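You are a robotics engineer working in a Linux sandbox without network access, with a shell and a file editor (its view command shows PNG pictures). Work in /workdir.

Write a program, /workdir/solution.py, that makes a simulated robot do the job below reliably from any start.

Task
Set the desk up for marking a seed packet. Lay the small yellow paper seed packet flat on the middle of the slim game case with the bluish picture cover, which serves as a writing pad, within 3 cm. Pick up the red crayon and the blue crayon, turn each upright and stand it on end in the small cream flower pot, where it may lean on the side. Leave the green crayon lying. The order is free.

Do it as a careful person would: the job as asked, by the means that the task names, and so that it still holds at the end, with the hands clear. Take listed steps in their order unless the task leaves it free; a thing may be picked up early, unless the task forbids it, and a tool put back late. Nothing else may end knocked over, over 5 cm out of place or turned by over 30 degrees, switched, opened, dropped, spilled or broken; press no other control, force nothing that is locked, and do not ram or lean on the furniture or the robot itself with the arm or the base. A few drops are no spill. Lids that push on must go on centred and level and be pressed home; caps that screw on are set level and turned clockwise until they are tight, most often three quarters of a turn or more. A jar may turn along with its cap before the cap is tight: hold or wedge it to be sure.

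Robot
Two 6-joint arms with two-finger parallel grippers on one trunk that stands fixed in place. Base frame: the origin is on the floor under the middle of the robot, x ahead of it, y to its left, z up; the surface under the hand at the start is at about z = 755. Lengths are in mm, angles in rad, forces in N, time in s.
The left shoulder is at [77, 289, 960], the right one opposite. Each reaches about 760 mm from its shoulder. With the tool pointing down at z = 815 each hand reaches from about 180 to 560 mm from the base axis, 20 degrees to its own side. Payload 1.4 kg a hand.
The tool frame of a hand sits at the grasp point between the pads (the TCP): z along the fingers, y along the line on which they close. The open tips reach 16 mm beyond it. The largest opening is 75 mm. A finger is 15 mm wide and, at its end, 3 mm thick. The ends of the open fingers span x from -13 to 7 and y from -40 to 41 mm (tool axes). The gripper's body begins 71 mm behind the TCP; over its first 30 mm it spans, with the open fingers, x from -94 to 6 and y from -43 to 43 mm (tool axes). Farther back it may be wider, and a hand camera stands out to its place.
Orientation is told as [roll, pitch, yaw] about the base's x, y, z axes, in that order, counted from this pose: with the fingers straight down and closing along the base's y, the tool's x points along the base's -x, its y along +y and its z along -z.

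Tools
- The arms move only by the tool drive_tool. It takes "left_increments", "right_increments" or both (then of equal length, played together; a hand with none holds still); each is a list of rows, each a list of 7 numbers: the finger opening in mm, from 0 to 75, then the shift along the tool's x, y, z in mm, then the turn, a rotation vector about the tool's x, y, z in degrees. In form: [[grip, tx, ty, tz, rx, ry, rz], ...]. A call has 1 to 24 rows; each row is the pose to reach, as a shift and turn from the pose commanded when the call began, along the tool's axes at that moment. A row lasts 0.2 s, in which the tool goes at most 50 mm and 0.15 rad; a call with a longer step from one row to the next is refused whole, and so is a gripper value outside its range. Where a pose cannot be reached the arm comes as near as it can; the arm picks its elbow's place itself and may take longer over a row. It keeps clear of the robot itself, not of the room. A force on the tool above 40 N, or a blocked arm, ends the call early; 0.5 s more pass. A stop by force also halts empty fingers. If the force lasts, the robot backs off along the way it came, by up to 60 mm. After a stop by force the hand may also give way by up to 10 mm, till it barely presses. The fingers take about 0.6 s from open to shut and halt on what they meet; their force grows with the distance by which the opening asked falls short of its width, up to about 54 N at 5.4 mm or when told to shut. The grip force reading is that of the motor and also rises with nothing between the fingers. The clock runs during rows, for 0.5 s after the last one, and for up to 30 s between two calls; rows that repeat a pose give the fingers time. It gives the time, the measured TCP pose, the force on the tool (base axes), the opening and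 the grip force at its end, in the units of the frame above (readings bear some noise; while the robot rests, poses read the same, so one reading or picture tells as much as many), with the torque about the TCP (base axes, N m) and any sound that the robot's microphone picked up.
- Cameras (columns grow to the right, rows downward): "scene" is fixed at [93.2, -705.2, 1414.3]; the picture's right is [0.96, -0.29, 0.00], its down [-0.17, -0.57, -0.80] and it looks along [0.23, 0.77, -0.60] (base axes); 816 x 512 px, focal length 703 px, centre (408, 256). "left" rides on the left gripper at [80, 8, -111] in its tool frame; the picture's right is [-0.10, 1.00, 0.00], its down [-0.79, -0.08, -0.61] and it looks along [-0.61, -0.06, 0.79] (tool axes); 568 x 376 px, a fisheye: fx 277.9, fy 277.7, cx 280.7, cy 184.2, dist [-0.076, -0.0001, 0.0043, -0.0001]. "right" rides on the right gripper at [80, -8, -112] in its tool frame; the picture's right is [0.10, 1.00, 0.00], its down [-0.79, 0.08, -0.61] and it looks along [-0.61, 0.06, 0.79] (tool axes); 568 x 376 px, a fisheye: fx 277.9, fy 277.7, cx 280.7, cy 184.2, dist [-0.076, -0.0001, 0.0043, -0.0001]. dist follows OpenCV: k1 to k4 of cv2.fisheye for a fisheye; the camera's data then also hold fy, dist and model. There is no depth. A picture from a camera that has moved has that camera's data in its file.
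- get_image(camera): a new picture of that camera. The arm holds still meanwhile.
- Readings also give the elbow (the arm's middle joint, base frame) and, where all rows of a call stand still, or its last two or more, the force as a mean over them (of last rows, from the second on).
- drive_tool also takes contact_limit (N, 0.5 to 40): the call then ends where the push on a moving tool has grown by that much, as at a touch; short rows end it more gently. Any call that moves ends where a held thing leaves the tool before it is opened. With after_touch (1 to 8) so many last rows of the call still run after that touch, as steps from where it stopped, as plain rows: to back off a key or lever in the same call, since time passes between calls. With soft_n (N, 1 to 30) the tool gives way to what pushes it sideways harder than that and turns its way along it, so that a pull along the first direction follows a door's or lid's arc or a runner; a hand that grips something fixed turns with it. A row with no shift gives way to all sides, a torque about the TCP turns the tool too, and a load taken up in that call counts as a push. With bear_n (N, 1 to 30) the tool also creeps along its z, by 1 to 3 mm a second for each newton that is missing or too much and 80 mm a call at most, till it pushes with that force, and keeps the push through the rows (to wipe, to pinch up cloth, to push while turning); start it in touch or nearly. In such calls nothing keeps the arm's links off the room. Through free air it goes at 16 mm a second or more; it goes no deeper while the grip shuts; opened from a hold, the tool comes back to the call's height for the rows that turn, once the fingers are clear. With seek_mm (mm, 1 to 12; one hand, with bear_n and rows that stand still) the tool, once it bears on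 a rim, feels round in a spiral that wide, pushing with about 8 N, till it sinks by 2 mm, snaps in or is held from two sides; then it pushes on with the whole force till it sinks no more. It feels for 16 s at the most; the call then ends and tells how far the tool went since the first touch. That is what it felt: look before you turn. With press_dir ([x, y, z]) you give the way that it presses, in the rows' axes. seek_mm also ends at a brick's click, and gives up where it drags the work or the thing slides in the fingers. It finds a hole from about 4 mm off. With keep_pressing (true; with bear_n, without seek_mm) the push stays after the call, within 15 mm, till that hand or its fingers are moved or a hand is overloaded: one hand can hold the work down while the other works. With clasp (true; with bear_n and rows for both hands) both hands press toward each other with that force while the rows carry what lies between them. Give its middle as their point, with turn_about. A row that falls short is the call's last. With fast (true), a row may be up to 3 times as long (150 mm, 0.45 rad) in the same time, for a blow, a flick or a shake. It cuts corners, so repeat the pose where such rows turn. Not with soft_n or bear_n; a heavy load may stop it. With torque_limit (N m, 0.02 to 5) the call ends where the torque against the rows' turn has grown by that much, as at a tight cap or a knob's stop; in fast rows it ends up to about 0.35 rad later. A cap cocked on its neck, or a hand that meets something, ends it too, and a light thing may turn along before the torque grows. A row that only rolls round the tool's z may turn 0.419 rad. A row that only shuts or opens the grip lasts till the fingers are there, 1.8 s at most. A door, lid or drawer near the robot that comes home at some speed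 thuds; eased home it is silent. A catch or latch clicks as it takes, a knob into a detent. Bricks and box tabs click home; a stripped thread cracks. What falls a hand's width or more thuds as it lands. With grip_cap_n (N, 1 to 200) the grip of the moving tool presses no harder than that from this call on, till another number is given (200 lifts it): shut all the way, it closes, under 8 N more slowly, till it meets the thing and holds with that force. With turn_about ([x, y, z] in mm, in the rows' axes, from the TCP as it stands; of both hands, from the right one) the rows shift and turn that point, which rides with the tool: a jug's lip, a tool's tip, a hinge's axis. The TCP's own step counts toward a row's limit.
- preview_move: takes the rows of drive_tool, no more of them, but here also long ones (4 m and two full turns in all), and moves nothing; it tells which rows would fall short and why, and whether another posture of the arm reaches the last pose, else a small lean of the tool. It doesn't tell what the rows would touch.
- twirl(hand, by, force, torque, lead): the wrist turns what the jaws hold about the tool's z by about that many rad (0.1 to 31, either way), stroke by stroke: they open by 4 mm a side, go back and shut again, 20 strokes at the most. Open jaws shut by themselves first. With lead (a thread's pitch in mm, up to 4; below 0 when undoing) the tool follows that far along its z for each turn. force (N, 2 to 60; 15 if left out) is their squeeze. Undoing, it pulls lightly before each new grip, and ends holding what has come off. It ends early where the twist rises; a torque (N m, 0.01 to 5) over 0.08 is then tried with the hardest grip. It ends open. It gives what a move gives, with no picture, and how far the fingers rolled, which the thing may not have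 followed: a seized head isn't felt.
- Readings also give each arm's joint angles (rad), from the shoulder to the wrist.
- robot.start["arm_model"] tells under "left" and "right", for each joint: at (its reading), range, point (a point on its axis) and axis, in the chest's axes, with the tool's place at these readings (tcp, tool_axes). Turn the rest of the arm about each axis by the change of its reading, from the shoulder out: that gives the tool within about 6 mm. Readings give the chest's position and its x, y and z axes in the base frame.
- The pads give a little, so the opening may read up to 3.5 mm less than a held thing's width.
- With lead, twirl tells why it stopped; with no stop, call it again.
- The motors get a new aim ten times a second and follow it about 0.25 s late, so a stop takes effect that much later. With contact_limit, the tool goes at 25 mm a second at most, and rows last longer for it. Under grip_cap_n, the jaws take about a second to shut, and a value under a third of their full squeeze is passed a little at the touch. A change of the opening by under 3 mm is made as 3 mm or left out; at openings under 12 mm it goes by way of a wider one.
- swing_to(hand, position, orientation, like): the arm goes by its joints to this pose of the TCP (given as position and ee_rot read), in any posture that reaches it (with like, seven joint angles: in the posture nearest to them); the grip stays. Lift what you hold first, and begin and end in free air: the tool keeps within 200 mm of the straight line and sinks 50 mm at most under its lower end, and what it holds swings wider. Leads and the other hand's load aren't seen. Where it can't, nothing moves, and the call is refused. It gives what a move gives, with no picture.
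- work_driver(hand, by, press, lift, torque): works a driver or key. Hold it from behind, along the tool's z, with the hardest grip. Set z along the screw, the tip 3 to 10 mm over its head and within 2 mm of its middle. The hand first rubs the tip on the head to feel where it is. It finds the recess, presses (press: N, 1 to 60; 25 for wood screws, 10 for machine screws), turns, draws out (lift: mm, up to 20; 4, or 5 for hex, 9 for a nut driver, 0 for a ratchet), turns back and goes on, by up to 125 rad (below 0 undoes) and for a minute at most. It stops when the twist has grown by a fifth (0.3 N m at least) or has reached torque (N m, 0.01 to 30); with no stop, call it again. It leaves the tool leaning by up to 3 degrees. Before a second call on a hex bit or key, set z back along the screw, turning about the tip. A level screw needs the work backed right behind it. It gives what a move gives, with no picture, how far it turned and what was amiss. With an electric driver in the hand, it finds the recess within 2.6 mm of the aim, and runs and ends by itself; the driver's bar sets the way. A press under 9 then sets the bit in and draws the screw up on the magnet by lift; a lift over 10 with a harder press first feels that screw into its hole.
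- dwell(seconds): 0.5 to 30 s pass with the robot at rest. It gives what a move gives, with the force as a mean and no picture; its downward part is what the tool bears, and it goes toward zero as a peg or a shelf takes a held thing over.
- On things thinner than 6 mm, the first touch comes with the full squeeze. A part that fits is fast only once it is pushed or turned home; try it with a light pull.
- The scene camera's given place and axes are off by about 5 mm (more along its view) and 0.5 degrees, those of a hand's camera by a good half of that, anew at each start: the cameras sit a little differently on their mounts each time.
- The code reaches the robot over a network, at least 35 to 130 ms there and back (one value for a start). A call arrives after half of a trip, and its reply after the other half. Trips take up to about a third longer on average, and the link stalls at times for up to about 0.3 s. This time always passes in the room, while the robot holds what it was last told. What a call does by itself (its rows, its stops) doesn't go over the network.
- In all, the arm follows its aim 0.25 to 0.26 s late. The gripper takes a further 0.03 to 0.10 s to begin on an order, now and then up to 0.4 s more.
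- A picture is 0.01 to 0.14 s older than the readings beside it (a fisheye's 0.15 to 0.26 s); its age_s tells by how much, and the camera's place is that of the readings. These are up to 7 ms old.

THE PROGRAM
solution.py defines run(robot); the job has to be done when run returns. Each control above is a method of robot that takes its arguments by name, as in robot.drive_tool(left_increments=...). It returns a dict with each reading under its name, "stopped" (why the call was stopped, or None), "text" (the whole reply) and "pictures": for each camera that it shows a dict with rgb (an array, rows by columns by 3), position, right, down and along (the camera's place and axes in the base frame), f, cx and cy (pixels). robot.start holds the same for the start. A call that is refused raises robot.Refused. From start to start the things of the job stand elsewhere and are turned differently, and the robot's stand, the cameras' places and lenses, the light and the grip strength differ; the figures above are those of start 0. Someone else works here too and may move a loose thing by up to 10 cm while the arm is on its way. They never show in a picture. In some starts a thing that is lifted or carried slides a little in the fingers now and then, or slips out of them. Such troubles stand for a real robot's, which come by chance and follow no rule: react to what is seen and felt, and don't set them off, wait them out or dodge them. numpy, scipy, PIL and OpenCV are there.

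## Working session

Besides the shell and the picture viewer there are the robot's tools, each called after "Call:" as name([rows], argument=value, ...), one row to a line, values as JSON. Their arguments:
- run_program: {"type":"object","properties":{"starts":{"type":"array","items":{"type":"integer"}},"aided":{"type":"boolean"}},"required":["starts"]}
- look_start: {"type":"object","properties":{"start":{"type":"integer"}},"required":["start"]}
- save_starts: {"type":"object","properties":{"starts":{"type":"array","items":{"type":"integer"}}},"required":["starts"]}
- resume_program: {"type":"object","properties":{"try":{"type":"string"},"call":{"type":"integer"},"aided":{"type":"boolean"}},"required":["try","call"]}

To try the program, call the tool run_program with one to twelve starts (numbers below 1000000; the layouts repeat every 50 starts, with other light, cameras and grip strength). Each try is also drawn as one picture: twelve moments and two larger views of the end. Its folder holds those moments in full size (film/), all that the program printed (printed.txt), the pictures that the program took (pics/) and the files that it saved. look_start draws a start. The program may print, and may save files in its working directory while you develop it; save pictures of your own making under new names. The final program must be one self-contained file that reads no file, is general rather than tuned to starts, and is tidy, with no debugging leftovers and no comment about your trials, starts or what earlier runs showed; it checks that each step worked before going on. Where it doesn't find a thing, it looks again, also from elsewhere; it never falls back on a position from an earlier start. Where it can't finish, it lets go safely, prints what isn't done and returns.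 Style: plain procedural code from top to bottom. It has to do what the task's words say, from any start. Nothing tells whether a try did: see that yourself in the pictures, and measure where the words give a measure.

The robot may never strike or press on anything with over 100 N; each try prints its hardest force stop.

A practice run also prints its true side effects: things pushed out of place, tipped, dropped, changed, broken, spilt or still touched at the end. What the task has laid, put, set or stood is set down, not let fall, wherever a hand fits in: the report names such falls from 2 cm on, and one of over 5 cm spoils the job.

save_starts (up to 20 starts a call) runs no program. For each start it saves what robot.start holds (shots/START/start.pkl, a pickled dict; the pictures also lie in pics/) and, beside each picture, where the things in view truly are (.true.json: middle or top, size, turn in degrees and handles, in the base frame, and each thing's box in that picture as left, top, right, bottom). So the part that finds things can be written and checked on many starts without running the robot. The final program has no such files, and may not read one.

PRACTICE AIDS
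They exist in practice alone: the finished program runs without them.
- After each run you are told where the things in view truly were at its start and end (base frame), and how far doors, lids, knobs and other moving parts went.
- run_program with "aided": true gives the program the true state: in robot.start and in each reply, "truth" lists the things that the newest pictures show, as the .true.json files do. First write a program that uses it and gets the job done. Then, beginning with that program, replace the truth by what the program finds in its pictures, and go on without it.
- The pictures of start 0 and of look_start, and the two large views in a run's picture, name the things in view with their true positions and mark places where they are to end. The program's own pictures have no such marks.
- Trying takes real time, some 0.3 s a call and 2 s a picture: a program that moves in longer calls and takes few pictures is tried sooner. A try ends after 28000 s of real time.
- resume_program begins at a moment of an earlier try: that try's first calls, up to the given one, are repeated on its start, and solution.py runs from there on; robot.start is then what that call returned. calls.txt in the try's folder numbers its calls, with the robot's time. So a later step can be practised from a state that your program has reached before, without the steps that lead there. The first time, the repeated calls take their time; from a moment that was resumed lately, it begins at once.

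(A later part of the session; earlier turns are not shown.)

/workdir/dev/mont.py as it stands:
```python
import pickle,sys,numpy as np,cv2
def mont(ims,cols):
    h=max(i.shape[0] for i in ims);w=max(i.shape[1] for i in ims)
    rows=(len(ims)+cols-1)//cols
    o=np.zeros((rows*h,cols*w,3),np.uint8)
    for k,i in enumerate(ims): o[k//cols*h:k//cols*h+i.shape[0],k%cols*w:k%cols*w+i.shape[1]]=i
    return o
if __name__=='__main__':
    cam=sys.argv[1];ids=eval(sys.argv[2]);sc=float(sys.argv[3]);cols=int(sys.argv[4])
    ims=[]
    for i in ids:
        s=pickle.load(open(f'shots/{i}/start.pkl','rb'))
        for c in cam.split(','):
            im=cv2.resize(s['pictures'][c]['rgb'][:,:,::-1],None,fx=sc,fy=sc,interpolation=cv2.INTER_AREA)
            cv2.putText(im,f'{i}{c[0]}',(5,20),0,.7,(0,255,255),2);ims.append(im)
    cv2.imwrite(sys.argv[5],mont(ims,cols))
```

View /tmp/a.png

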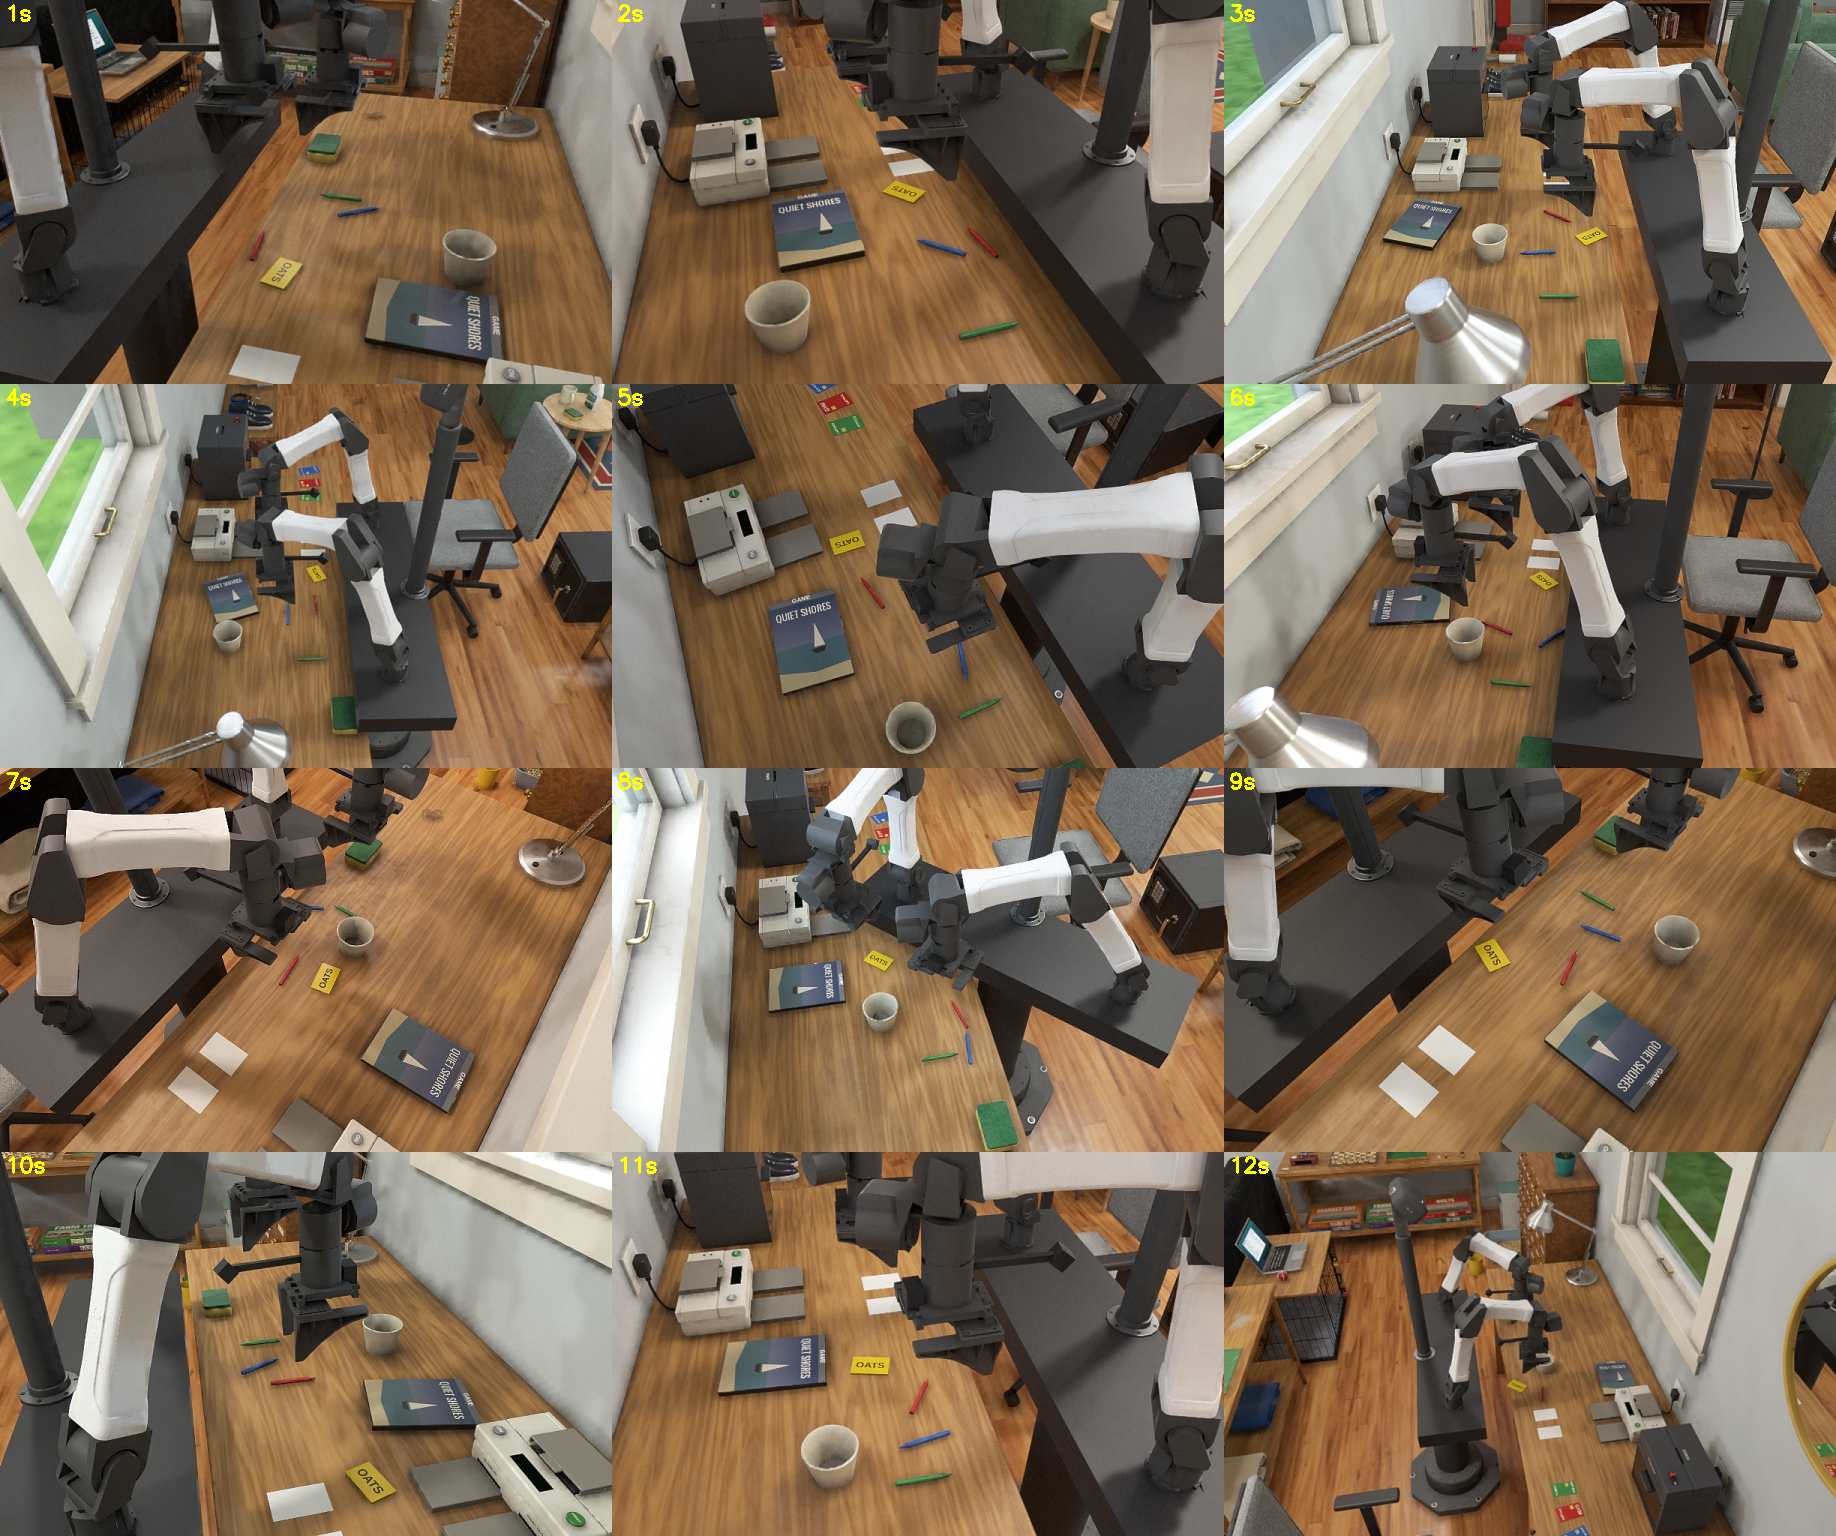

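View /tmp/b.png

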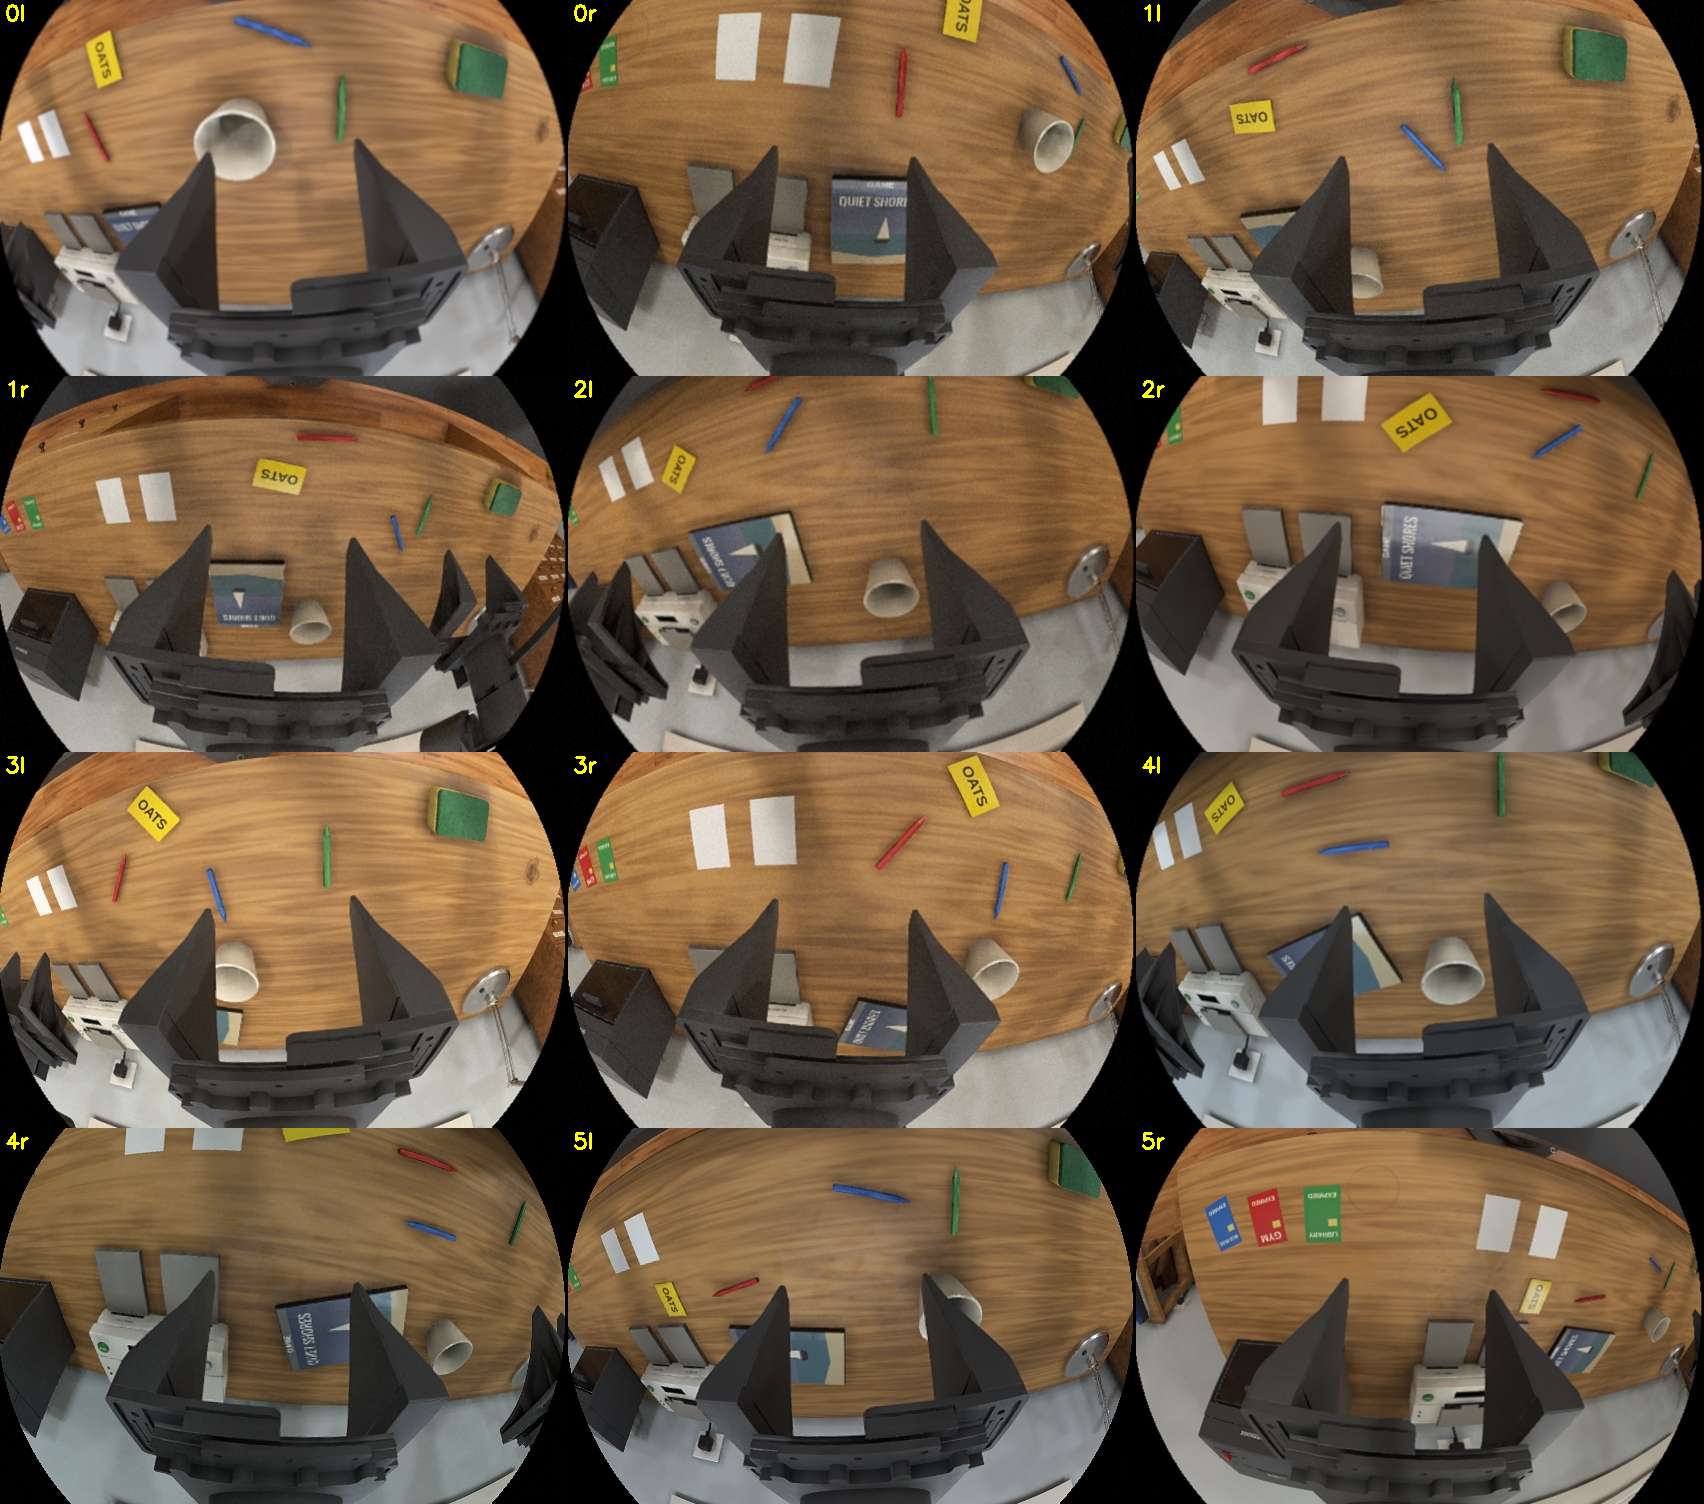

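```bash
cd /workdir; cat > dev/geo.py <<'E'
import numpy as np,cv2
from scipy.spatial.transform import Rotation as Rot
def camR(p): return np.array([p['right'],p['down'],p['along']],float).T
def proj_c(p,Q):
    Q=np.atleast_2d(Q)
    if 'dist' not in p: return np.c_[p['cx']+p['f']*Q[:,0]/Q[:,2],p['cy']+p['f']*Q[:,1]/Q[:,2]]
    r=np.hypot(Q[:,0],Q[:,1])+1e-12; t=np.arctan2(r,Q[:,2]);k=p['dist']
    d=t*(1+k[0]*t**2+k[1]*t**4+k[2]*t**6+k[3]*t**8)
    return np.c_[p['cx']+p['f']*d*Q[:,0]/r,p['cy']+p['fy']*d*Q[:,1]/r]
def proj(p,X,R=None,C=None):
    R=camR(p) if R is None else R; C=np.array(p['position']) if C is None else C
    return proj_c(p,(np.atleast_2d(X)-C)@R)
def corners(t):
    s=np.array(t['size'])/2;R=Rot.from_euler('z',t['yaw'],degrees=True).as_matrix()
    return np.array([[a,b,c] for a in(-1,1) for b in(-1,1) for c in (-1,1)])*s@R.T+t['centre']
E
cat > dev/err0.py <<'E'
import sys;sys.path.insert(0,'dev')
from geo import *
import pickle,json
from scipy.optimize import least_squares
np.set_printoptions(precision=1,suppress=True)
for i in range(20):
  s=pickle.load(open(f'shots/{i}/start.pkl','rb'))
  for c in('left','right','scene'):
    p=s['pictures'][c];T=[t for t in json.load(open(f'shots/{i}/pics/000_{c}.true.json'))['things'] if 'box' in t and 'size' in t and 'centre' in t]
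    H,W=p['rgb'].shape[:2]
    def res(x):
        R=Rot.from_rotvec(x[:3]).as_matrix()@camR(p);C=p['position']+x[3:]
        o=[]
        for t in T:
            u=proj(p,corners(t),R,C);b=np.r_[u.min(0),u.max(0)]
            ok=np.array([t['box'][0]>0,t['box'][1]>0,t['box'][2]<W,t['box'][3]<H])
            o+=list((b-t['box'])*ok)
        return np.array(o)
    r=least_squares(res,np.zeros(6),loss='soft_l1')
    print(i,c,len(T),np.degrees(r.x[:3]),r.x[3:],np.abs(res(np.zeros(6))).mean().round(1),np.abs(r.fun).mean().round(2),p['f'],p.get('dist'))
E
python3 dev/err0.py
```

```text
0 left 11 [ 2.2 -4.8  3.6] [-17.3 -14.  -12.8] 11.4 6.96 277.9 [-0.1 -0.   0.  -0. ]
0 right 10 [ 1.9 -4.5  4.6] [-24.4 -15.9 -13.4] 10.2 7.16 277.9 [-0.1 -0.   0.  -0. ]
0 scene 9 [-0.5 -0.2 -0.1] [-12.6   8.1  -3. ] 7.0 3.74 703.4 None
1 left 8 [ 2.3  0.1 -2.1] [ 3.7  3.8 -6.1] 10.1 4.85 277.9 [-0.1 -0.   0.  -0. ]
1 right 8 [ 3.4 -4.4 -2.2] [-16.8   7.5 -20.3] 9.9 2.12 277.9 [-0.1 -0.   0.  -0. ]
1 scene 7 [-0.3  1.3 -0.2] [11.5 -1.8 -4.7] 3.8 2.02 703.4 None
2 left 10 [ 0.3 -4.  -2.5] [-14.1  -8.6  -6.2] 7.2 5.26 277.9 [-0.1 -0.   0.  -0. ]
2 right 9 [-3.8 -4.8  0.4] [-18.6  11.5 -15.1] 9.3 6.78 277.9 [-0.1 -0.   0.  -0. ]
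2 scene 10 [-0.4  0.9 -0.6] [19.8  3.9  4.2] 8.5 5.67 703.4 None
3 left 10 [ 0.8 -0.4  1. ] [ 0.5 -3.4 -2.9] 7.5 6.6 277.9 [-0.1 -0.   0.  -0. ]
3 right 9 [-1.5 -1.1 -4.8] [-13.    8.2 -12.3] 11.8 6.61 277.9 [-0.1 -0.   0.  -0. ]
3 scene 9 [ 0.7 -0.  -0.2] [5.2 5.6 9.9] 5.5 3.21 703.4 None
4 left 11 [ 2.8 -2.5  3.9] [-18.  -18.7  -7.8] 8.1 5.65 277.9 [-0.1 -0.   0.  -0. ]
4 right 9 [-1.  -2.5  2.4] [-8.4  2.9 -1.3] 7.2 5.64 277.9 [-0.1 -0.   0.  -0. ]
4 scene 9 [-0.2  0.5 -0.2] [ 9.7 10.6  2.7] 2.2 1.5 703.4 None
5 left 11 [-2.7 -5.5 -0.9] [-15.8  -0.2 -23.7] 9.0 4.51 277.9 [-0.1 -0.   0.  -0. ]
5 right 12 [5.8 1.3 0.1] [ 14.1  -5.7 -19.6] 12.0 3.7 277.9 [-0.1 -0.   0.  -0. ]
5 scene 12 [-0.1  0.1 -0.3] [-0.8 -3.4 -6.4] 3.3 2.31 601.4 None
6 left 10 [ 2.8 -1.4  2.4] [-16.8 -17.7  19.8] 8.9 7.25 277.9 [-0.1 -0.   0.  -0. ]
6 right 9 [-0.9 -4.5 -3.7] [-20.5  12.2  -7.6] 9.2 6.26 277.9 [-0.1 -0.   0.  -0. ]
6 scene 9 [-0.6 -0.4 -0.4] [ 5.1  8.  -6.6] 2.7 1.59 703.4 None
7 left 8 [ 1.1 -0.1  0.1] [-5.4 -7.2 17.3] 4.1 3.42 277.9 [-0.1 -0.   0.  -0. ]
7 right 8 [ 1.3 -3.   3. ] [ -2.1 -16.8 -23.1] 7.1 4.71 277.9 [-0.1 -0.   0.  -0. ]
7 scene 8 [ 0.1 -0.1 -0.2] [-8.1 -3.1 -5.8] 3.9 2.92 585.0 None
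8 left 7 [2.3 4.6 2.1] [23.3  7.  11.5] 11.3 4.45 277.9 [-0.1 -0.   0.  -0. ]
8 right 9 [0.6 6.2 2.7] [25.6 -5.9 12.1] 8.7 4.1 277.9 [-0.1 -0.   0.  -0. ]
8 scene 8 [ 0.2  2.  -0.2] [ 48.2  -8.8 -16.4] 4.6 2.61 703.4 None
9 left 8 [ 3.7  1.6 -0.1] [ 8.5 -6.9 23.8] 7.3 5.77 277.9 [-0.1 -0.   0.  -0. ]
9 right 8 [ 4.9 -7.1  3.1] [-19.1 -11.6 -33.4] 13.7 4.1 277.9 [-0.1 -0.   0.  -0. ]
9 scene 8 [ 0.   0.2 -0.2] [ 3.1 -2.6 -1.5] 2.8 2.42 646.8 None
10 left 10 [-0.7 -5.3  5.5] [-27.3 -10.4 -20.2] 12.1 5.48 277.9 [-0.1 -0.   0.  -0. ]
10 right 9 [-2.7 -4.2 -0.7] [-20.6  27.7 -10.3] 8.5 6.95 277.9 [-0.1 -0.   0.  -0. ]
10 scene 10 [-0.7 -0.4  0.1] [-12.5  -6.   16.6] 7.2 5.44 683.4 None
11 left 10 [ 0.5 -2.2  1.8] [-18.3  -2.6  -8.1] 6.2 5.1 277.9 [-0.1 -0.   0.  -0. ]
11 right 9 [-0.  -7.  -4.1] [-26.2  10.8 -17.1] 11.6 6.47 277.9 [-0.1 -0.   0.  -0. ]
11 scene 10 [-0.1  1.2 -1. ] [21.6  8.1 15.6] 7.9 5.05 703.4 None
12 left 8 [ 1.4  0.2 -0.9] [ 2.8 -1.4  2.1] 7.5 6.11 277.9 [-0.1 -0.   0.  -0. ]
12 right 8 [-0.3  1.3 -0.8] [ 2.3 -2.9 -5.6] 6.1 3.63 277.9 [-0.1 -0.   0.  -0. ]
12 scene 6 [-1.5  0.4  0.5] [-1.7 13.6 67.5] 3.8 1.24 703.4 None
13 left 10 [ 1.5 -3.2 -3.4] [-11.7   5.2 -17.4] 9.1 4.78 277.9 [-0.1 -0.   0.  -0. ]
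13 right 12 [3.2 0.3 2.6] [ 11.1  -8.5 -21.3] 6.8 4.35 277.9 [-0.1 -0.   0.  -0. ]
13 scene 8 [-1.6 -0.7 -0.9] [-8.4  3.4 41. ] 5.8 4.0 703.4 None
14 left 10 [ 3.9 -0.7 -2.1] [-10.5   1.5   4. ] 11.9 5.62 277.9 [-0.1 -0.   0.  -0. ]
14 right 9 [-0.1 -8.  -0.6] [-33.7   6.2 -21.6] 8.0 6.01 277.9 [-0.1 -0.   0.  -0. ]
14 scene 9 [ 0.1  0.5 -0. ] [ 1.9  3.9 -2. ] 4.9 3.39 703.4 None
15 left 10 [ 0.8  1.3 -2.4] [ 3.2  8.4 -0.8] 7.4 2.89 277.9 [-0.1 -0.   0.  -0. ]
15 right 11 [1.1 1.1 2. ] [  9.  -13.6  -8.5] 4.8 3.34 277.9 [-0.1 -0.   0.  -0. ]
15 scene 8 [-0.  -0.2 -0.2] [-1.5  2.8 -5.8] 3.0 1.71 703.4 None
16 left 10 [ 2.6 -6.2  3.4] [-22.2 -24.3   7.3] 12.1 7.44 277.9 [-0.1 -0.   0.  -0. ]
16 right 9 [ 3.1 -9.9 -3.5] [-40.5   7.2 -35.3] 11.3 6.28 277.9 [-0.1 -0.   0.  -0. ]
16 scene 9 [-6.3 -0.2 -0.9] [ -6.8  58.  112.7] 10.1 8.82 703.4 None
17 left 10 [-0.3 -2.2  3.1] [ -4.4 -10.7   0.2] 9.3 3.72 277.9 [-0.1 -0.   0.  -0. ]
17 right 9 [ 0.7 -6.  -1.2] [-13.3   5.4 -16. ] 12.8 7.19 277.9 [-0.1 -0.   0.  -0. ]
17 scene 10 [ 0.1  0.6 -0.1] [16.8  6.2 -8.8] 9.4 3.97 703.4 None
18 left 9 [3.8 1.2 0.9] [-2.4  1.   1.3] 13.8 4.0 277.9 [-0.1 -0.   0.  -0. ]
18 right 9 [ 3.5 -4.4  2.4] [-20.3 -15.6 -24.6] 7.0 4.78 277.9 [-0.1 -0.   0.  -0. ]
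18 scene 9 [ 0.1  0.7 -0.1] [17.2  8.9  5. ] 4.1 2.38 703.4 None
19 left 10 [2.  0.  0.9] [0.8 3.8 1.9] 8.7 6.05 277.9 [-0.1 -0.   0.  -0. ]
19 right 9 [ 1.8 -8.6 -2.3] [-38.9  -0.6 -28.7] 8.2 6.33 277.9 [-0.1 -0.   0.  -0. ]
19 scene 8 [ 0.8  1.5 -1.2] [31.5  7.8 19.5] 10.0 8.1 703.4 None
```

```bash
cd /workdir; cat > solution.py <<'E'
import numpy as np, pickle, time
from scipy.spatial.transform import Rotation as Rot
R0=np.diag([-1.,1,-1])
def run(robot):
    log=[('start',{},robot.start)]
    def call(name,**k):
        t=time.time()
        try: r=getattr(robot,name)(**k)
        except robot.Refused as e:
            print(name,'REFUSED',e);return None
        log.append((name,k,r))
        print('-----',name,{a:b for a,b in k.items() if 'incr' not in a},round(time.time()-t,2),list(r.get('pictures',{}).keys()))
        print(r['text'] if len(log)<9 or name=='preview_move' else [l for l in r['text'].split('\n') if l.startswith(('time','right_pos','right_ee','right_con','right_open','right_grip'))],r.get('stopped'))
        return r
    print([a for a in dir(robot) if not a.startswith('_')])
    print(robot.start.keys())
    r=call('preview_move',right_increments=[[75,0,0,100,0,0,0],[75,-300,0,100,0,0,0]])
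    r=call('get_image',camera='right');print(r.keys())
    r=call('swing_to',hand='right',position=[330,-150,900],orientation=[0,0,0]);print(r.keys())
    r=call('get_image',camera='right')
    r=call('drive_tool',right_increments=[[40,0,0,10*i,0,0,0] for i in range(1,6)]);print(r.keys())
    r=call('dwell',seconds=1)
    r=call('get_image',camera='right')
    r=call('drive_tool',right_increments=[[0,0,0,10*i,0,0,0] for i in range(1,5)])
    r=call('get_image',camera='right')
    r=call('get_image',camera='scene')
    for k in range(3):
        r=call('drive_tool',right_increments=[[0,0,0,2*i,0,0,0] for i in range(1,11)],contact_limit=5)
    r=call('get_image',camera='right')
    r=call('get_image',camera='scene')
    r=call('drive_tool',right_increments=[[0,0,0,-2*i,0,0,0] for i in range(1,6)])
    r=call('drive_tool',right_increments=[[0,0,0,-2*i,0,0,0] for i in range(1,6)])
    r=call('drive_tool',right_increments=[[0,0,0,-20*i,0,0,0] for i in range(1,6)])
    r=call('get_image',camera='right')
    pickle.dump(log,open('log.pkl','wb'))
E
```

```text
(no output)
```

Call:
run_program(starts=[0], aided=true)

```text
start 0: the program ran to its end; ended at 18 s after 19 calls; force stops 0; side effects: none; picture: runs/003_start0/film.png
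truly, at the start (base frame, mm): seed packet middle [262.0, -109.0, 757.0], turned 5.0 degrees; game case middle [601.0, -144.0, 762.0], turned 7.0 degrees; crayon middle [377.0, -161.0, 759.0], turned -171.0 degrees; old pot top [378.0, 60.0, 759.0], turned -45.0 degrees; crayon middle [268.0, 101.0, 759.0], turned 65.0 degrees; flower pot middle [378.0, 60.0, 787.0], turned -45.0 degrees; blank photo card middle [350.0, -270.0, 755.0], turned -90.0 degrees; crayon middle [373.0, 180.0, 759.0], turned 180.0 degrees; blank photo card middle [350.0, -360.0, 755.0], turned -90.0 degrees; photo printer power button middle [660.0, -265.0, 822.0], slid to -0.0 (shut 0.0, open 2.0); small sponge middle [290.0, 370.0, 771.0]; photo printer middle [645.0, -350.0, 787.0], turned -90.0 degrees; photo printer print button middle [660.0, -435.0, 822.0], slid to -0.0 (shut 0.0, open 2.0); printer ribbon lid middle [724.0, -350.0, 831.0], turned to -0.0 degrees (shut 0.0, open 100.0); used ribbon cartridge middle [722.0, -350.0, 810.0], turned -90.0 degrees; expired card middle [350.0, -610.0, 755.0], turned -90.0 degrees
truly, at the end (base frame, mm): seed packet middle [262.0, -109.0, 757.0], turned 5.0 degrees; game case middle [601.0, -144.0, 762.0], turned 7.0 degrees; crayon middle [377.0, -161.0, 759.0], turned -171.0 degrees; old pot top [378.0, 60.0, 759.0], turned -45.0 degrees; crayon middle [268.0, 101.0, 759.0], turned 65.0 degrees; blank photo card middle [350.0, -270.0, 755.0], turned -90.0 degrees; flower pot middle [378.0, 60.0, 787.0], turned -45.0 degrees; crayon middle [373.0, 180.0, 759.0], turned 180.0 degrees; blank photo card middle [350.0, -360.0, 755.0], turned -90.0 degrees; small sponge middle [290.0, 370.0, 771.0]; photo printer power button middle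 [660.0, -265.0, 822.0], slid to -0.0 (shut 0.0, open 2.0); photo printer middle [645.0, -350.0, 787.0], turned -90.0 degrees; photo printer print button middle [660.0, -435.0, 822.0], slid to -0.0 (shut 0.0, open 2.0); printer ribbon lid middle [724.0, -350.0, 831.0], turned to -0.0 degrees (shut 0.0, open 100.0); used ribbon cartridge middle [722.0, -350.0, 810.0], turned -90.0 degrees
truly, parts that move: photo printer power button slides from 0 (shut) to 2 (open) mm: -0 at the start, -0 to -0 on the way, -0 at the end; photo printer print button slides from 0 (shut) to 2 (open) mm: -0 at the start, -0 to -0 on the way, -0 at the end; printer ribbon lid turns from 0 (shut) to 100 (open) degrees: -0 at the start, -0 to -0 on the way, -0 at the end
.011, -0.005, 0.004]
right_contact_force: [0.6, -0.3, 1.7]
right_mean force: [-0.2, -0.2, 1.56]
right_torque: [0.04, 0.05, 0.01]
right_opening: 40.0
right_gripper_force: 0.1
right_joint angles: [0.445, 0.387, 0.0, 1.873, 0.871, 1.564, 0.442]
right_elbow: [167.8, -247.9, 1204.0]
chest position: [0.2, -0.0, 960.0]
chest axes: [[1.0, 0.0, 0.0], [0.0, 1.0, 0.0], [0.0, 0.0, 1.0]] None
----- get_image {'camera': 'right'} 0.91 ['right']
taken None
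----- drive_tool {} 2.1 []
['time: 6.0', 'right_position: [329.9, -148.2, 813.6]', 'right_ee_rot: [0.012, -0.009, 0.004]', 'right_contact_force: [-0.1, 0.1, 1.7]', 'right_opening: 0.0', 'right_gripper_force: 41.4'] None
----- get_image {'camera': 'right'} 1.4 ['right']
[] None
----- get_image {'camera': 'scene'} 1.08 ['scene']
[] None
----- drive_tool {'contact_limit': 5} 3.61 []
['time: 8.8', 'right_position: [331.0, -147.1, 794.0]', 'right_ee_rot: [0.012, -0.009, 0.005]', 'right_contact_force: [1.0, -0.3, 0.3]', 'right_opening: 0.0', 'right_gripper_force: 41.9'] None
----- drive_tool {'contact_limit': 5} 3.66 []
['time: 11.4', 'right_position: [331.6, -147.5, 773.5]', 'right_ee_rot: [0.012, -0.009, 0.004]', 'right_contact_force: [-0.1, -0.2, 1.6]', 'right_opening: 0.0', 'right_gripper_force: 41.8'] None
----- drive_tool {'contact_limit': 5} 2.09 []
['time: 12.7', 'right_position: [331.9, -146.7, 771.1]', 'right_ee_rot: [0.014, -0.009, 0.003]', 'right_contact_force: [1.3, -0.1, 1.0]', 'right_opening: 0.0', 'right_gripper_force: 41.8'] stopped in row 3 (right hand): the force on the tool changed by as much as was asked; the commanded pose now lies on the row's line, as far along as the tool got
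----- get_image {'camera': 'right'} 0.95 ['right']
[] None
----- get_image {'camera': 'scene'} 0.7 ['scene']
[] None
----- drive_tool {} 2.46 []
['time: 14.5', 'right_position: [327.9, -148.7, 776.0]', 'right_ee_rot: [0.007, 0.005, 0.003]', 'right_contact_force: [0.2, 0.5, -1.1]', 'right_opening: 0.0', 'right_gripper_force: 41.9'] None
----- drive_tool {} 2.31 []
['time: 16.1', 'right_position: [328.3, -149.1, 785.7]', 'right_ee_rot: [0.007, 0.005, 0.003]', 'right_contact_force: [-0.1, 0.1, -2.7]', 'right_opening: 0.0', 'right_gripper_force: 41.6'] None
----- drive_tool {} 2.4 []
['time: 17.8', 'right_position: [329.7, -148.6, 885.2]', 'right_ee_rot: [0.009, 0.003, 0.005]', 'right_contact_force: [-4.0, -1.7, -1.9]', 'right_opening: 0.0', 'right_gripper_force: 41.8'] None
----- get_image {'camera': 'right'} 0.77 ['right']
[] None
```

```bash
cd /workdir; ls -R runs/003_start0 | head -50; head -c 5000 runs/003_start0/printed.txt; cat runs/003_start0/calls.txt | cut -c1-200
```

```text
runs/003_start0:
calls.txt
film
film.png
log.pkl
pics
printed.txt
solution.py

runs/003_start0/film:
00_0s.png
01_6s.png
02_6s.png
03_6s.png
04_6s.png
05_11s.png
06_11s.png
07_13s.png
08_13s.png
09_18s.png
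10_18s.png
11_18s.png

runs/003_start0/pics:
000_left.json
000_left.png
000_right.json
000_right.png
000_scene.json
000_scene.png
002_right.json
002_right.png
004_right.json
004_right.png
007_right.json
007_right.png
010_right.json
010_right.png
011_scene.json
011_scene.png
016_right.json
016_right.png
017_scene.json
017_scene.png
021_right.json
021_right.png
['Refused', 'start']
dict_keys(['stopped', 'text', 'time', 'left_position', 'left_ee_rot', 'left_contact_force', 'left_torque', 'left_opening', 'left_gripper_force', 'left_joint angles', 'left_elbow', 'right_position', 'right_ee_rot', 'right_contact_force', 'right_torque', 'right_opening', 'right_gripper_force', 'right_joint angles', 'right_elbow', 'chest position', 'chest axes', 'truth', 'pictures', 'arm_model'])
----- preview_move {} 0.28 []
right hand would fall short: row 2 (row 2: joint 4 at its end (1 is at the shoulder); short by 147.0 mm and 0.0 rad; no clear posture reaches the last pose from here) None
----- get_image {'camera': 'right'} 0.96 ['right']
taken None
dict_keys(['stopped', 'text', 'taken', 'truth', 'pictures'])
----- swing_to {'hand': 'right', 'position': [330, -150, 900], 'orientation': [0, 0, 0]} 1.52 []
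time: 1.2
left_position: [313.8, 110.1, 951.1]
left_ee_rot: [-0.011, 0.0, -0.005]
left_contact_force: [1.0, 0.7, -0.2]
left_torque: [0.04, 0.04, 0.0]
left_opening: 75.0
left_gripper_force: 0.1
left_joint angles: [0.564, 0.311, 0.0, 1.58, 1.246, 1.562, 0.56]
left_elbow: [145.0, 246.1, 1211.0]
right_position: [331.3, -149.7, 898.9]
right_ee_rot: [0.004, 0.007, 0.0]
right_contact_force: [4.8, 2.1, -0.1]
right_torque: [-0.01, 0.06, 0.04]
right_opening: 75.0
right_gripper_force: 0.0
right_joint angles: [0.442, 0.34, 0.0, 1.752, 1.054, 1.564, 0.442]
right_elbow: [158.1, -253.8, 1209.1]
chest position: [0.2, -0.0, 960.0]
chest axes: [[1.0, 0.0, 0.0], [0.0, 1.0, 0.0], [0.0, 0.0, 1.0]] None
dict_keys(['stopped', 'text', 'time', 'left_position', 'left_ee_rot', 'left_contact_force', 'left_torque', 'left_opening', 'left_gripper_force', 'left_joint angles', 'left_elbow', 'right_position', 'right_ee_rot', 'right_contact_force', 'right_torque', 'right_opening', 'right_gripper_force', 'right_joint angles', 'right_elbow', 'chest position', 'chest axes', 'truth', 'pictures'])
----- get_image {'camera': 'right'} 0.89 ['right']
taken None
----- drive_tool {} 2.47 []
time: 2.9
left_position: [313.8, 110.1, 951.1]
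left_ee_rot: [-0.011, 0.0, -0.005]
left_contact_force: [0.5, 0.6, 0.0]
left_torque: [0.01, 0.01, -0.01]
left_opening: 75.0
left_gripper_force: 0.0
left_joint angles: [0.564, 0.311, 0.0, 1.58, 1.246, 1.562, 0.56]
left_elbow: [145.0, 246.1, 1211.0]
right_position: [330.7, -148.4, 854.2]
right_ee_rot: [0.011, -0.005, 0.004]
right_contact_force: [-0.2, -0.4, 1.4]
right_torque: [0.03, 0.09, 0.01]
right_opening: 40.0
right_gripper_force: 0.1
right_joint angles: [0.445, 0.387, 0.0, 1.873, 0.871, 1.564, 0.442]
right_elbow: [167.8, -247.9, 1204.0]
right joints allow a turn about the tool's z of: [1.571, -2.618]
chest position: [0.2, -0.0, 960.0]
chest axes: [[1.0, 0.0, 0.0], [0.0, 1.0, 0.0], [0.0, 0.0, 1.0]] None
dict_keys(['stopped', 'text', 'time', 'left_position', 'left_ee_rot', 'left_contact_force', 'left_torque', 'left_opening', 'left_gripper_force', 'left_joint angles', 'left_elbow', 'right_position', 'right_ee_rot', 'right_contact_force', 'right_torque', 'right_opening', 'right_gripper_force', 'right_joint angles', 'right_elbow', "right joints allow a turn about the tool's z of", 'chest position', 'chest axes', 'truth', 'pictures'])
----- dwell {'seconds': 1} 2.13 []
time: 4.5
left_position: [313.8, 110.1, 951.1]
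left_ee_rot: [-0.011, 0.0, -0.005]
left_contact_force: [0.2, 0.0, 0.0]
left_mean force: [0.05, -0.21, -0.18]
left_torque: [-0.02, 0.01, 0.01]
left_opening: 75.0
left_gripper_force: 0.0
left_joint angles: [0.564, 0.311, 0.0, 1.58, 1.246, 1.562, 0.56]
left_elbow: [145.0, 246.1, 1211.0]
right_position: [330.6, -148.4, 854.3]
right_ee_rot: [0.011, -0.005, 0.004]
right_contact_force: [0.6, -0.3, 1.7]
right_mean force: [-0.2, -0.2, 1.56]
right_torque: [0.04, 0.05, 0.01]
right_opening: 40.0
right_gripper_force: 0.1
right_joint angles: [0.445, 0.387, 0.0, 1.873, 0.871, 1.564, 0.442]
right_elbow: [167.8, -247.9, 1204.0]
chest position: [0.2, -0.0, 960.0]
chest axes: [[1.0, 0.0, 0.0], [0.0, 1.0, 0.0], [0.0, 0.0, 1.0]] None
----- get_image {'camera': 'right'} 0.91 ['right']
taken None
----- drive_tool {} 2.1 []
['time: 6.0', 'right_position: [329.9, -148.2, 813.6]', 'right_ee_rot: [0.012, -0.009, 0.004]', 'right_contact_force: [-0.1, 0.1, 1.7]', 'right_opening: 0.0', 'right_gripper_force: 41.4'] None
----- get_image {'camera': 'right'} 1.4 ['right']
[] None
----- get_image {'camera': 'scene'} 1.08 ['scene']
[] None
----- drive_tool {'contact_limit': 5} 3.61 []
['time: 8.8', 'right_position: [331.0, -147.1, 794.0]', 'right_ee_rot: [0.012, -0.009, 0.005]', 'right_contact_force: [1.0, -0.3, 0.3]', 'right_opening: 0.0', 'right_gripper_force: 41.9'] None
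----- drive_tool {'contact_limit': 5} 3.66 []
['time: 11.4', 'right_position: [331.6, -147.5, 773.5]', 'right_ee_rot: [0.012, -0.009, 0.004]', 'right_contact_force: [-0.1, -0.2, 1.6]', 'right_opening: 0.0', 'right_gripper_force: 41.8'] None
----- drive_tool {'contact_limit': 5} 2.09 []
['time: 12.7', 'right_position: [331.9, -146.7, 771.1]', 'right_ee_ro1 0.1 s preview_move
2 0.2 s get_image
3 1.2 s swing_to
4 1.3 s get_image
5 2.9 s drive_tool
6 4.5 s dwell
7 4.6 s get_image
8 6.0 s drive_tool
9 6.1 s get_image
10 6.2 s get_image
11 8.8 s drive_tool
12 11.4 s drive_tool
13 12.7 s drive_tool
14 12.8 s get_image
15 12.9 s get_image
16 14.5 s drive_tool
17 16.1 s drive_tool
18 17.8 s drive_tool
19 17.9 s get_image
```

View /workdir/runs/003_start0/film.png

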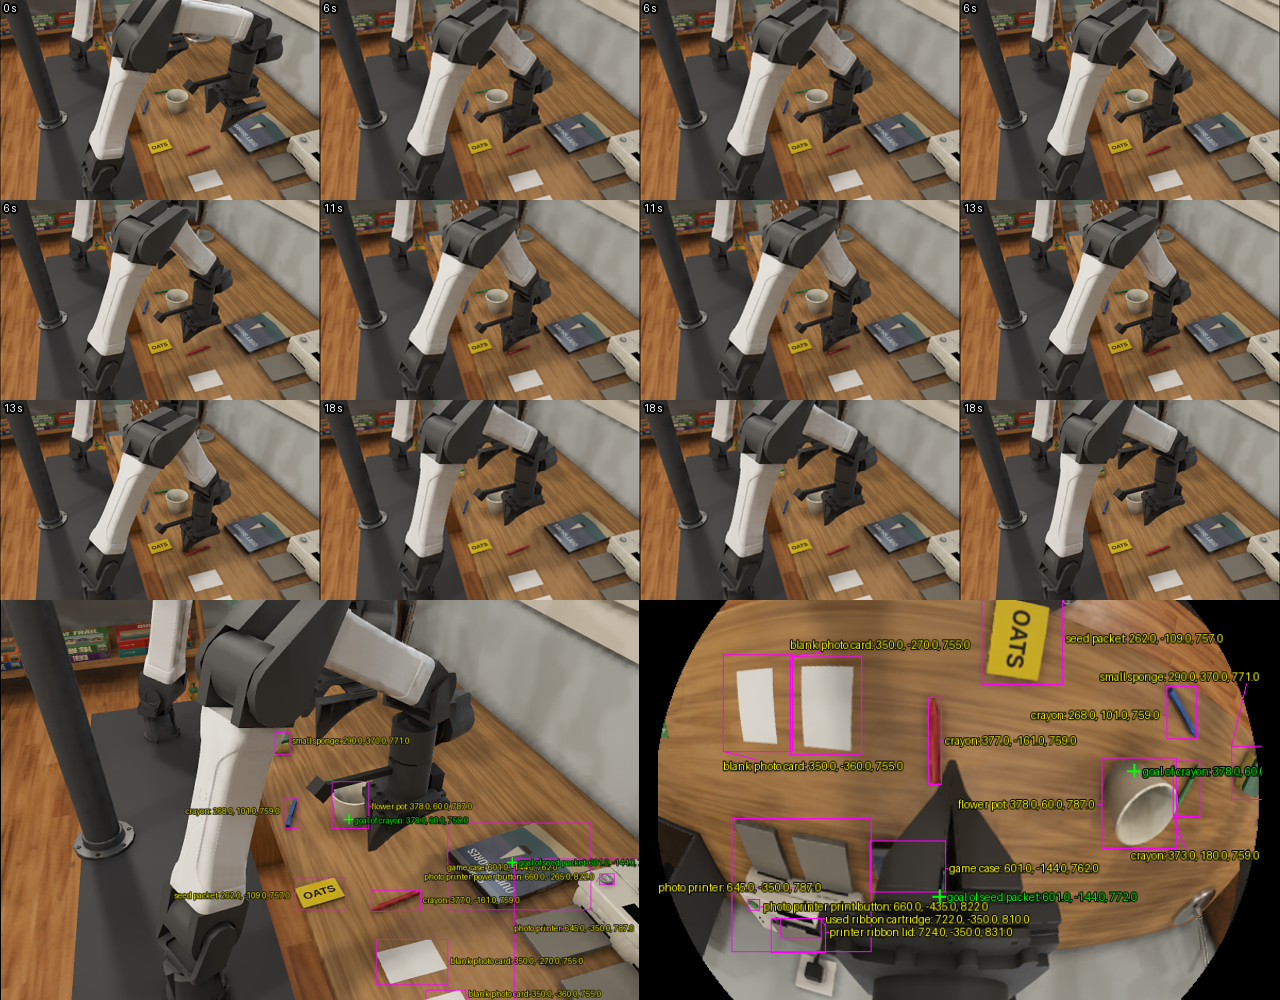

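```bash
cd /workdir; cat > dev/err1.py <<'E'
import sys;sys.path.insert(0,'dev')
from geo import *
import pickle,json
from scipy.optimize import least_squares
np.set_printoptions(precision=1,suppress=True)
def aabb(t):
    c=corners(t);lo,hi=c.min(0),c.max(0)
    return np.array([[a,b,d] for a in(lo[0],hi[0]) for b in(lo[1],hi[1]) for d in (lo[2],hi[2])])
for i in (1,2,5):
  s=pickle.load(open(f'shots/{i}/start.pkl','rb'))
  for c in('left','scene'):
    p=s['pictures'][c];T=[t for t in json.load(open(f'shots/{i}/pics/000_{c}.true.json'))['things'] if 'box' in t and 'size' in t and 'centre' in t]
    H,W=p['rgb'].shape[:2]
    def res(x):
        R=Rot.from_rotvec(x[:3]).as_matrix()@camR(p);C=p['position']+x[3:]
        o=[]
        for t in T:
            u=proj(p,aabb(t),R,C);b=np.r_[u.min(0),u.max(0)]
            ok=np.array([t['box'][0]>0,t['box'][1]>0,t['box'][2]<W,t['box'][3]<H])
            o+=list((b-t['box'])*ok)
        return np.array(o)
    r=least_squares(res,np.zeros(6),loss='cauchy')
    print(i,c,len(T),np.degrees(r.x[:3]),r.x[3:],np.abs(res(np.zeros(6))).mean().round(1),np.abs(r.fun).mean().round(2))
    for t,e in zip(T,r.fun.reshape(-1,4)): print('    ',t['name'],e)
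L=pickle.load(open('runs/003_start0/log.pkl','rb'))
print(L[2][2]['truth'][:3]); print(L[3][2]['truth'][:2])
E
python3 dev/err1.py; python3 - <<'E'
import sys;sys.path.insert(0,'/workdir/dev')
from mont import mont
import cv2,glob
f=sorted(glob.glob('/workdir/runs/003_start0/pics/0*_right.png'))[1:]
cv2.imwrite('/tmp/a.png',mont([cv2.imread(x) for x in f],3))
E
```

```text
1 left 8 [ 2.5  0.4 -2.5] [ 6.2  3.3 -3.5] 10.1 4.88
     seed packet [-0.6 -7.3  3.1  5.3]
     game case [-0.1  1.1 38.2 24.4]
     crayon [ 0.5  0.2 -5.7 -0.6]
     crayon [-0.3 -6.7 -1.6 -0.7]
     crayon [0.1 8.7 0.6 0.4]
     blank photo card [ 2.   4.2 -2.5  0.2]
     flower pot [-22.7  -7.2   4.9  -0.3]
     blank photo card [ 0.7  3.2 -1.3 -0.6]
1 scene 7 [-0.  -0.9 -0.3] [-12.6  -2.6  -1.8] 4.4 3.28
     seed packet [-2.9 -2.2  2.2  2.5]
     game case [-0.1  0.4 -0.2  9.6]
     crayon [-4.   1.5  3.5  0.3]
     crayon [-1.6 -5.8 -6.2  9.8]
     crayon [ 7.3 -0.5  0.1  3.4]
     blank photo card [ 0.4 -1.  -0.1  0. ]
     flower pot [-8.8 -1.1  1.8 14.8]
2 left 10 [ 2.6 -1.3 -0.6] [  0.2 -13.6  11.2] 7.5 6.97
     seed packet [-13.   -1.3  -1.6   1.5]
     game case [-10.9  -0.4 -11.3   0.5]
     crayon [ 0.1  0.  -4.6 -0.3]
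     crayon [-14.6   0.6   1.2  -5. ]
     blank photo card [  3.9   9.6 -19.4  -6.1]
     crayon [ -7.3   0.  -19.7   0.2]
     blank photo card [  0.1   9.7 -18.5  -5.3]
     flower pot [-27.  -19.7   0.1   6.6]
     photo printer [-25.4   0.5   0.1  -0.8]
     used ribbon cartridge [-12.5  -0.1   2.3  16.8]
2 scene 10 [-0.5  0.8 -0.1] [10.5  3.1  1. ] 9.7 7.52
     seed packet [-6.5 -4.6  5.5  5.3]
     game case [-1.4 -2.7  0.  -0.7]
     crayon [ 0.5  0.7 -0.1  3.7]
     crayon [ 5.  -9.   0.3  9.8]
     blank photo card [-1.8 -0.4 -0.1  0.1]
     crayon [ -3.1  -2.7 -12.6   0.1]
     blank photo card [ -3.5 -11.1  20.1   0.4]
     flower pot [-16.4 -22.8  29.3  30.6]
     photo printer [  0.3 -10.1   1.4   0.5]
     used ribbon cartridge [-44.  -16.9   0.   16.6]
5 left 11 [-0.   0.3  0.8] [  8.7 -13.4  24.7] 9.0 6.5
     seed packet [ 1.  -6.6 -0.1 -3.8]
     game case [ -9.5 -13.1   3.5   0.1]
     crayon [ 0.4 -8.5  3.5 -5.6]
     crayon [ -0.2  -7.4 -14.4   0.2]
     crayon [ -0.6   9.7 -16.7  -7.8]
     flower pot [-15.4 -14.3   1.2   0.5]
     expired card [ 0.  -0.  -4.3 -7. ]
     blank photo card [ 9.   0.8 -5.4 -9.7]
     expired card [ -0.  -15.7  -1.3  -4.2]
     blank photo card [ 12.1   0.4  -5.5 -10.5]
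     shredder [ -0.    7.9 -27.4 -21. ]
5 scene 12 [-0.2  0.1 -0.2] [-1.8 -1.  -9.1] 5.2 4.68
     seed packet [-1.7 -2.2  0.9  1.7]
     game case [-15.1  -9.7  14.8  10.8]
     crayon [2.1 0.  1.5 4.8]
     crayon [-14.9  -9.6  13.6  -6.6]
     crayon [-0.9  0.  -6.4 -0. ]
     flower pot [-14.  -14.9  14.1  20.2]
     expired card [0.1 0.3 0.7 0.1]
     blank photo card [-0.2 -0.5 -0.1 -0.1]
     expired card [-2.  -0.8  1.7  1.5]
     blank photo card [-0.2 -0.1  0.2  4.2]
     expired card [-2.6 -0.  12.   2.3]
     shredder [-14.   -0.   -0.1  -0.2]
[{'name': 'seed packet', 'centre': [262.0, -109.0, 757.0], 'size': [70.0, 45.0, 5.0], 'yaw': 5.0, 'tilt': 0, 'foot_top_z': [755.0, 760.0]}, {'name': 'game case', 'centre': [601.0, -144.0, 762.0], 'size': [190.0, 135.0, 14.0], 'yaw': 7.0, 'tilt': 0, 'foot_top_z': [755.0, 769.0]}, {'name': 'crayon', 'centre': [377.0, -161.0, 759.0], 'size': [75.0, 9.0, 9.0], 'yaw': -171.0, 'tilt': 0, 'foot_top_z': [755.0, 764.0]}]
[{'name': 'seed packet', 'centre': [262.0, -109.0, 757.0], 'size': [70.0, 45.0, 5.0], 'yaw': 5.0, 'tilt': 0, 'foot_top_z': [755.0, 760.0]}, {'name': 'game case', 'centre': [601.0, -144.0, 762.0], 'size': [190.0, 135.0, 14.0], 'yaw': 7.0, 'tilt': 0, 'foot_top_z': [755.0, 769.0]}]
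```

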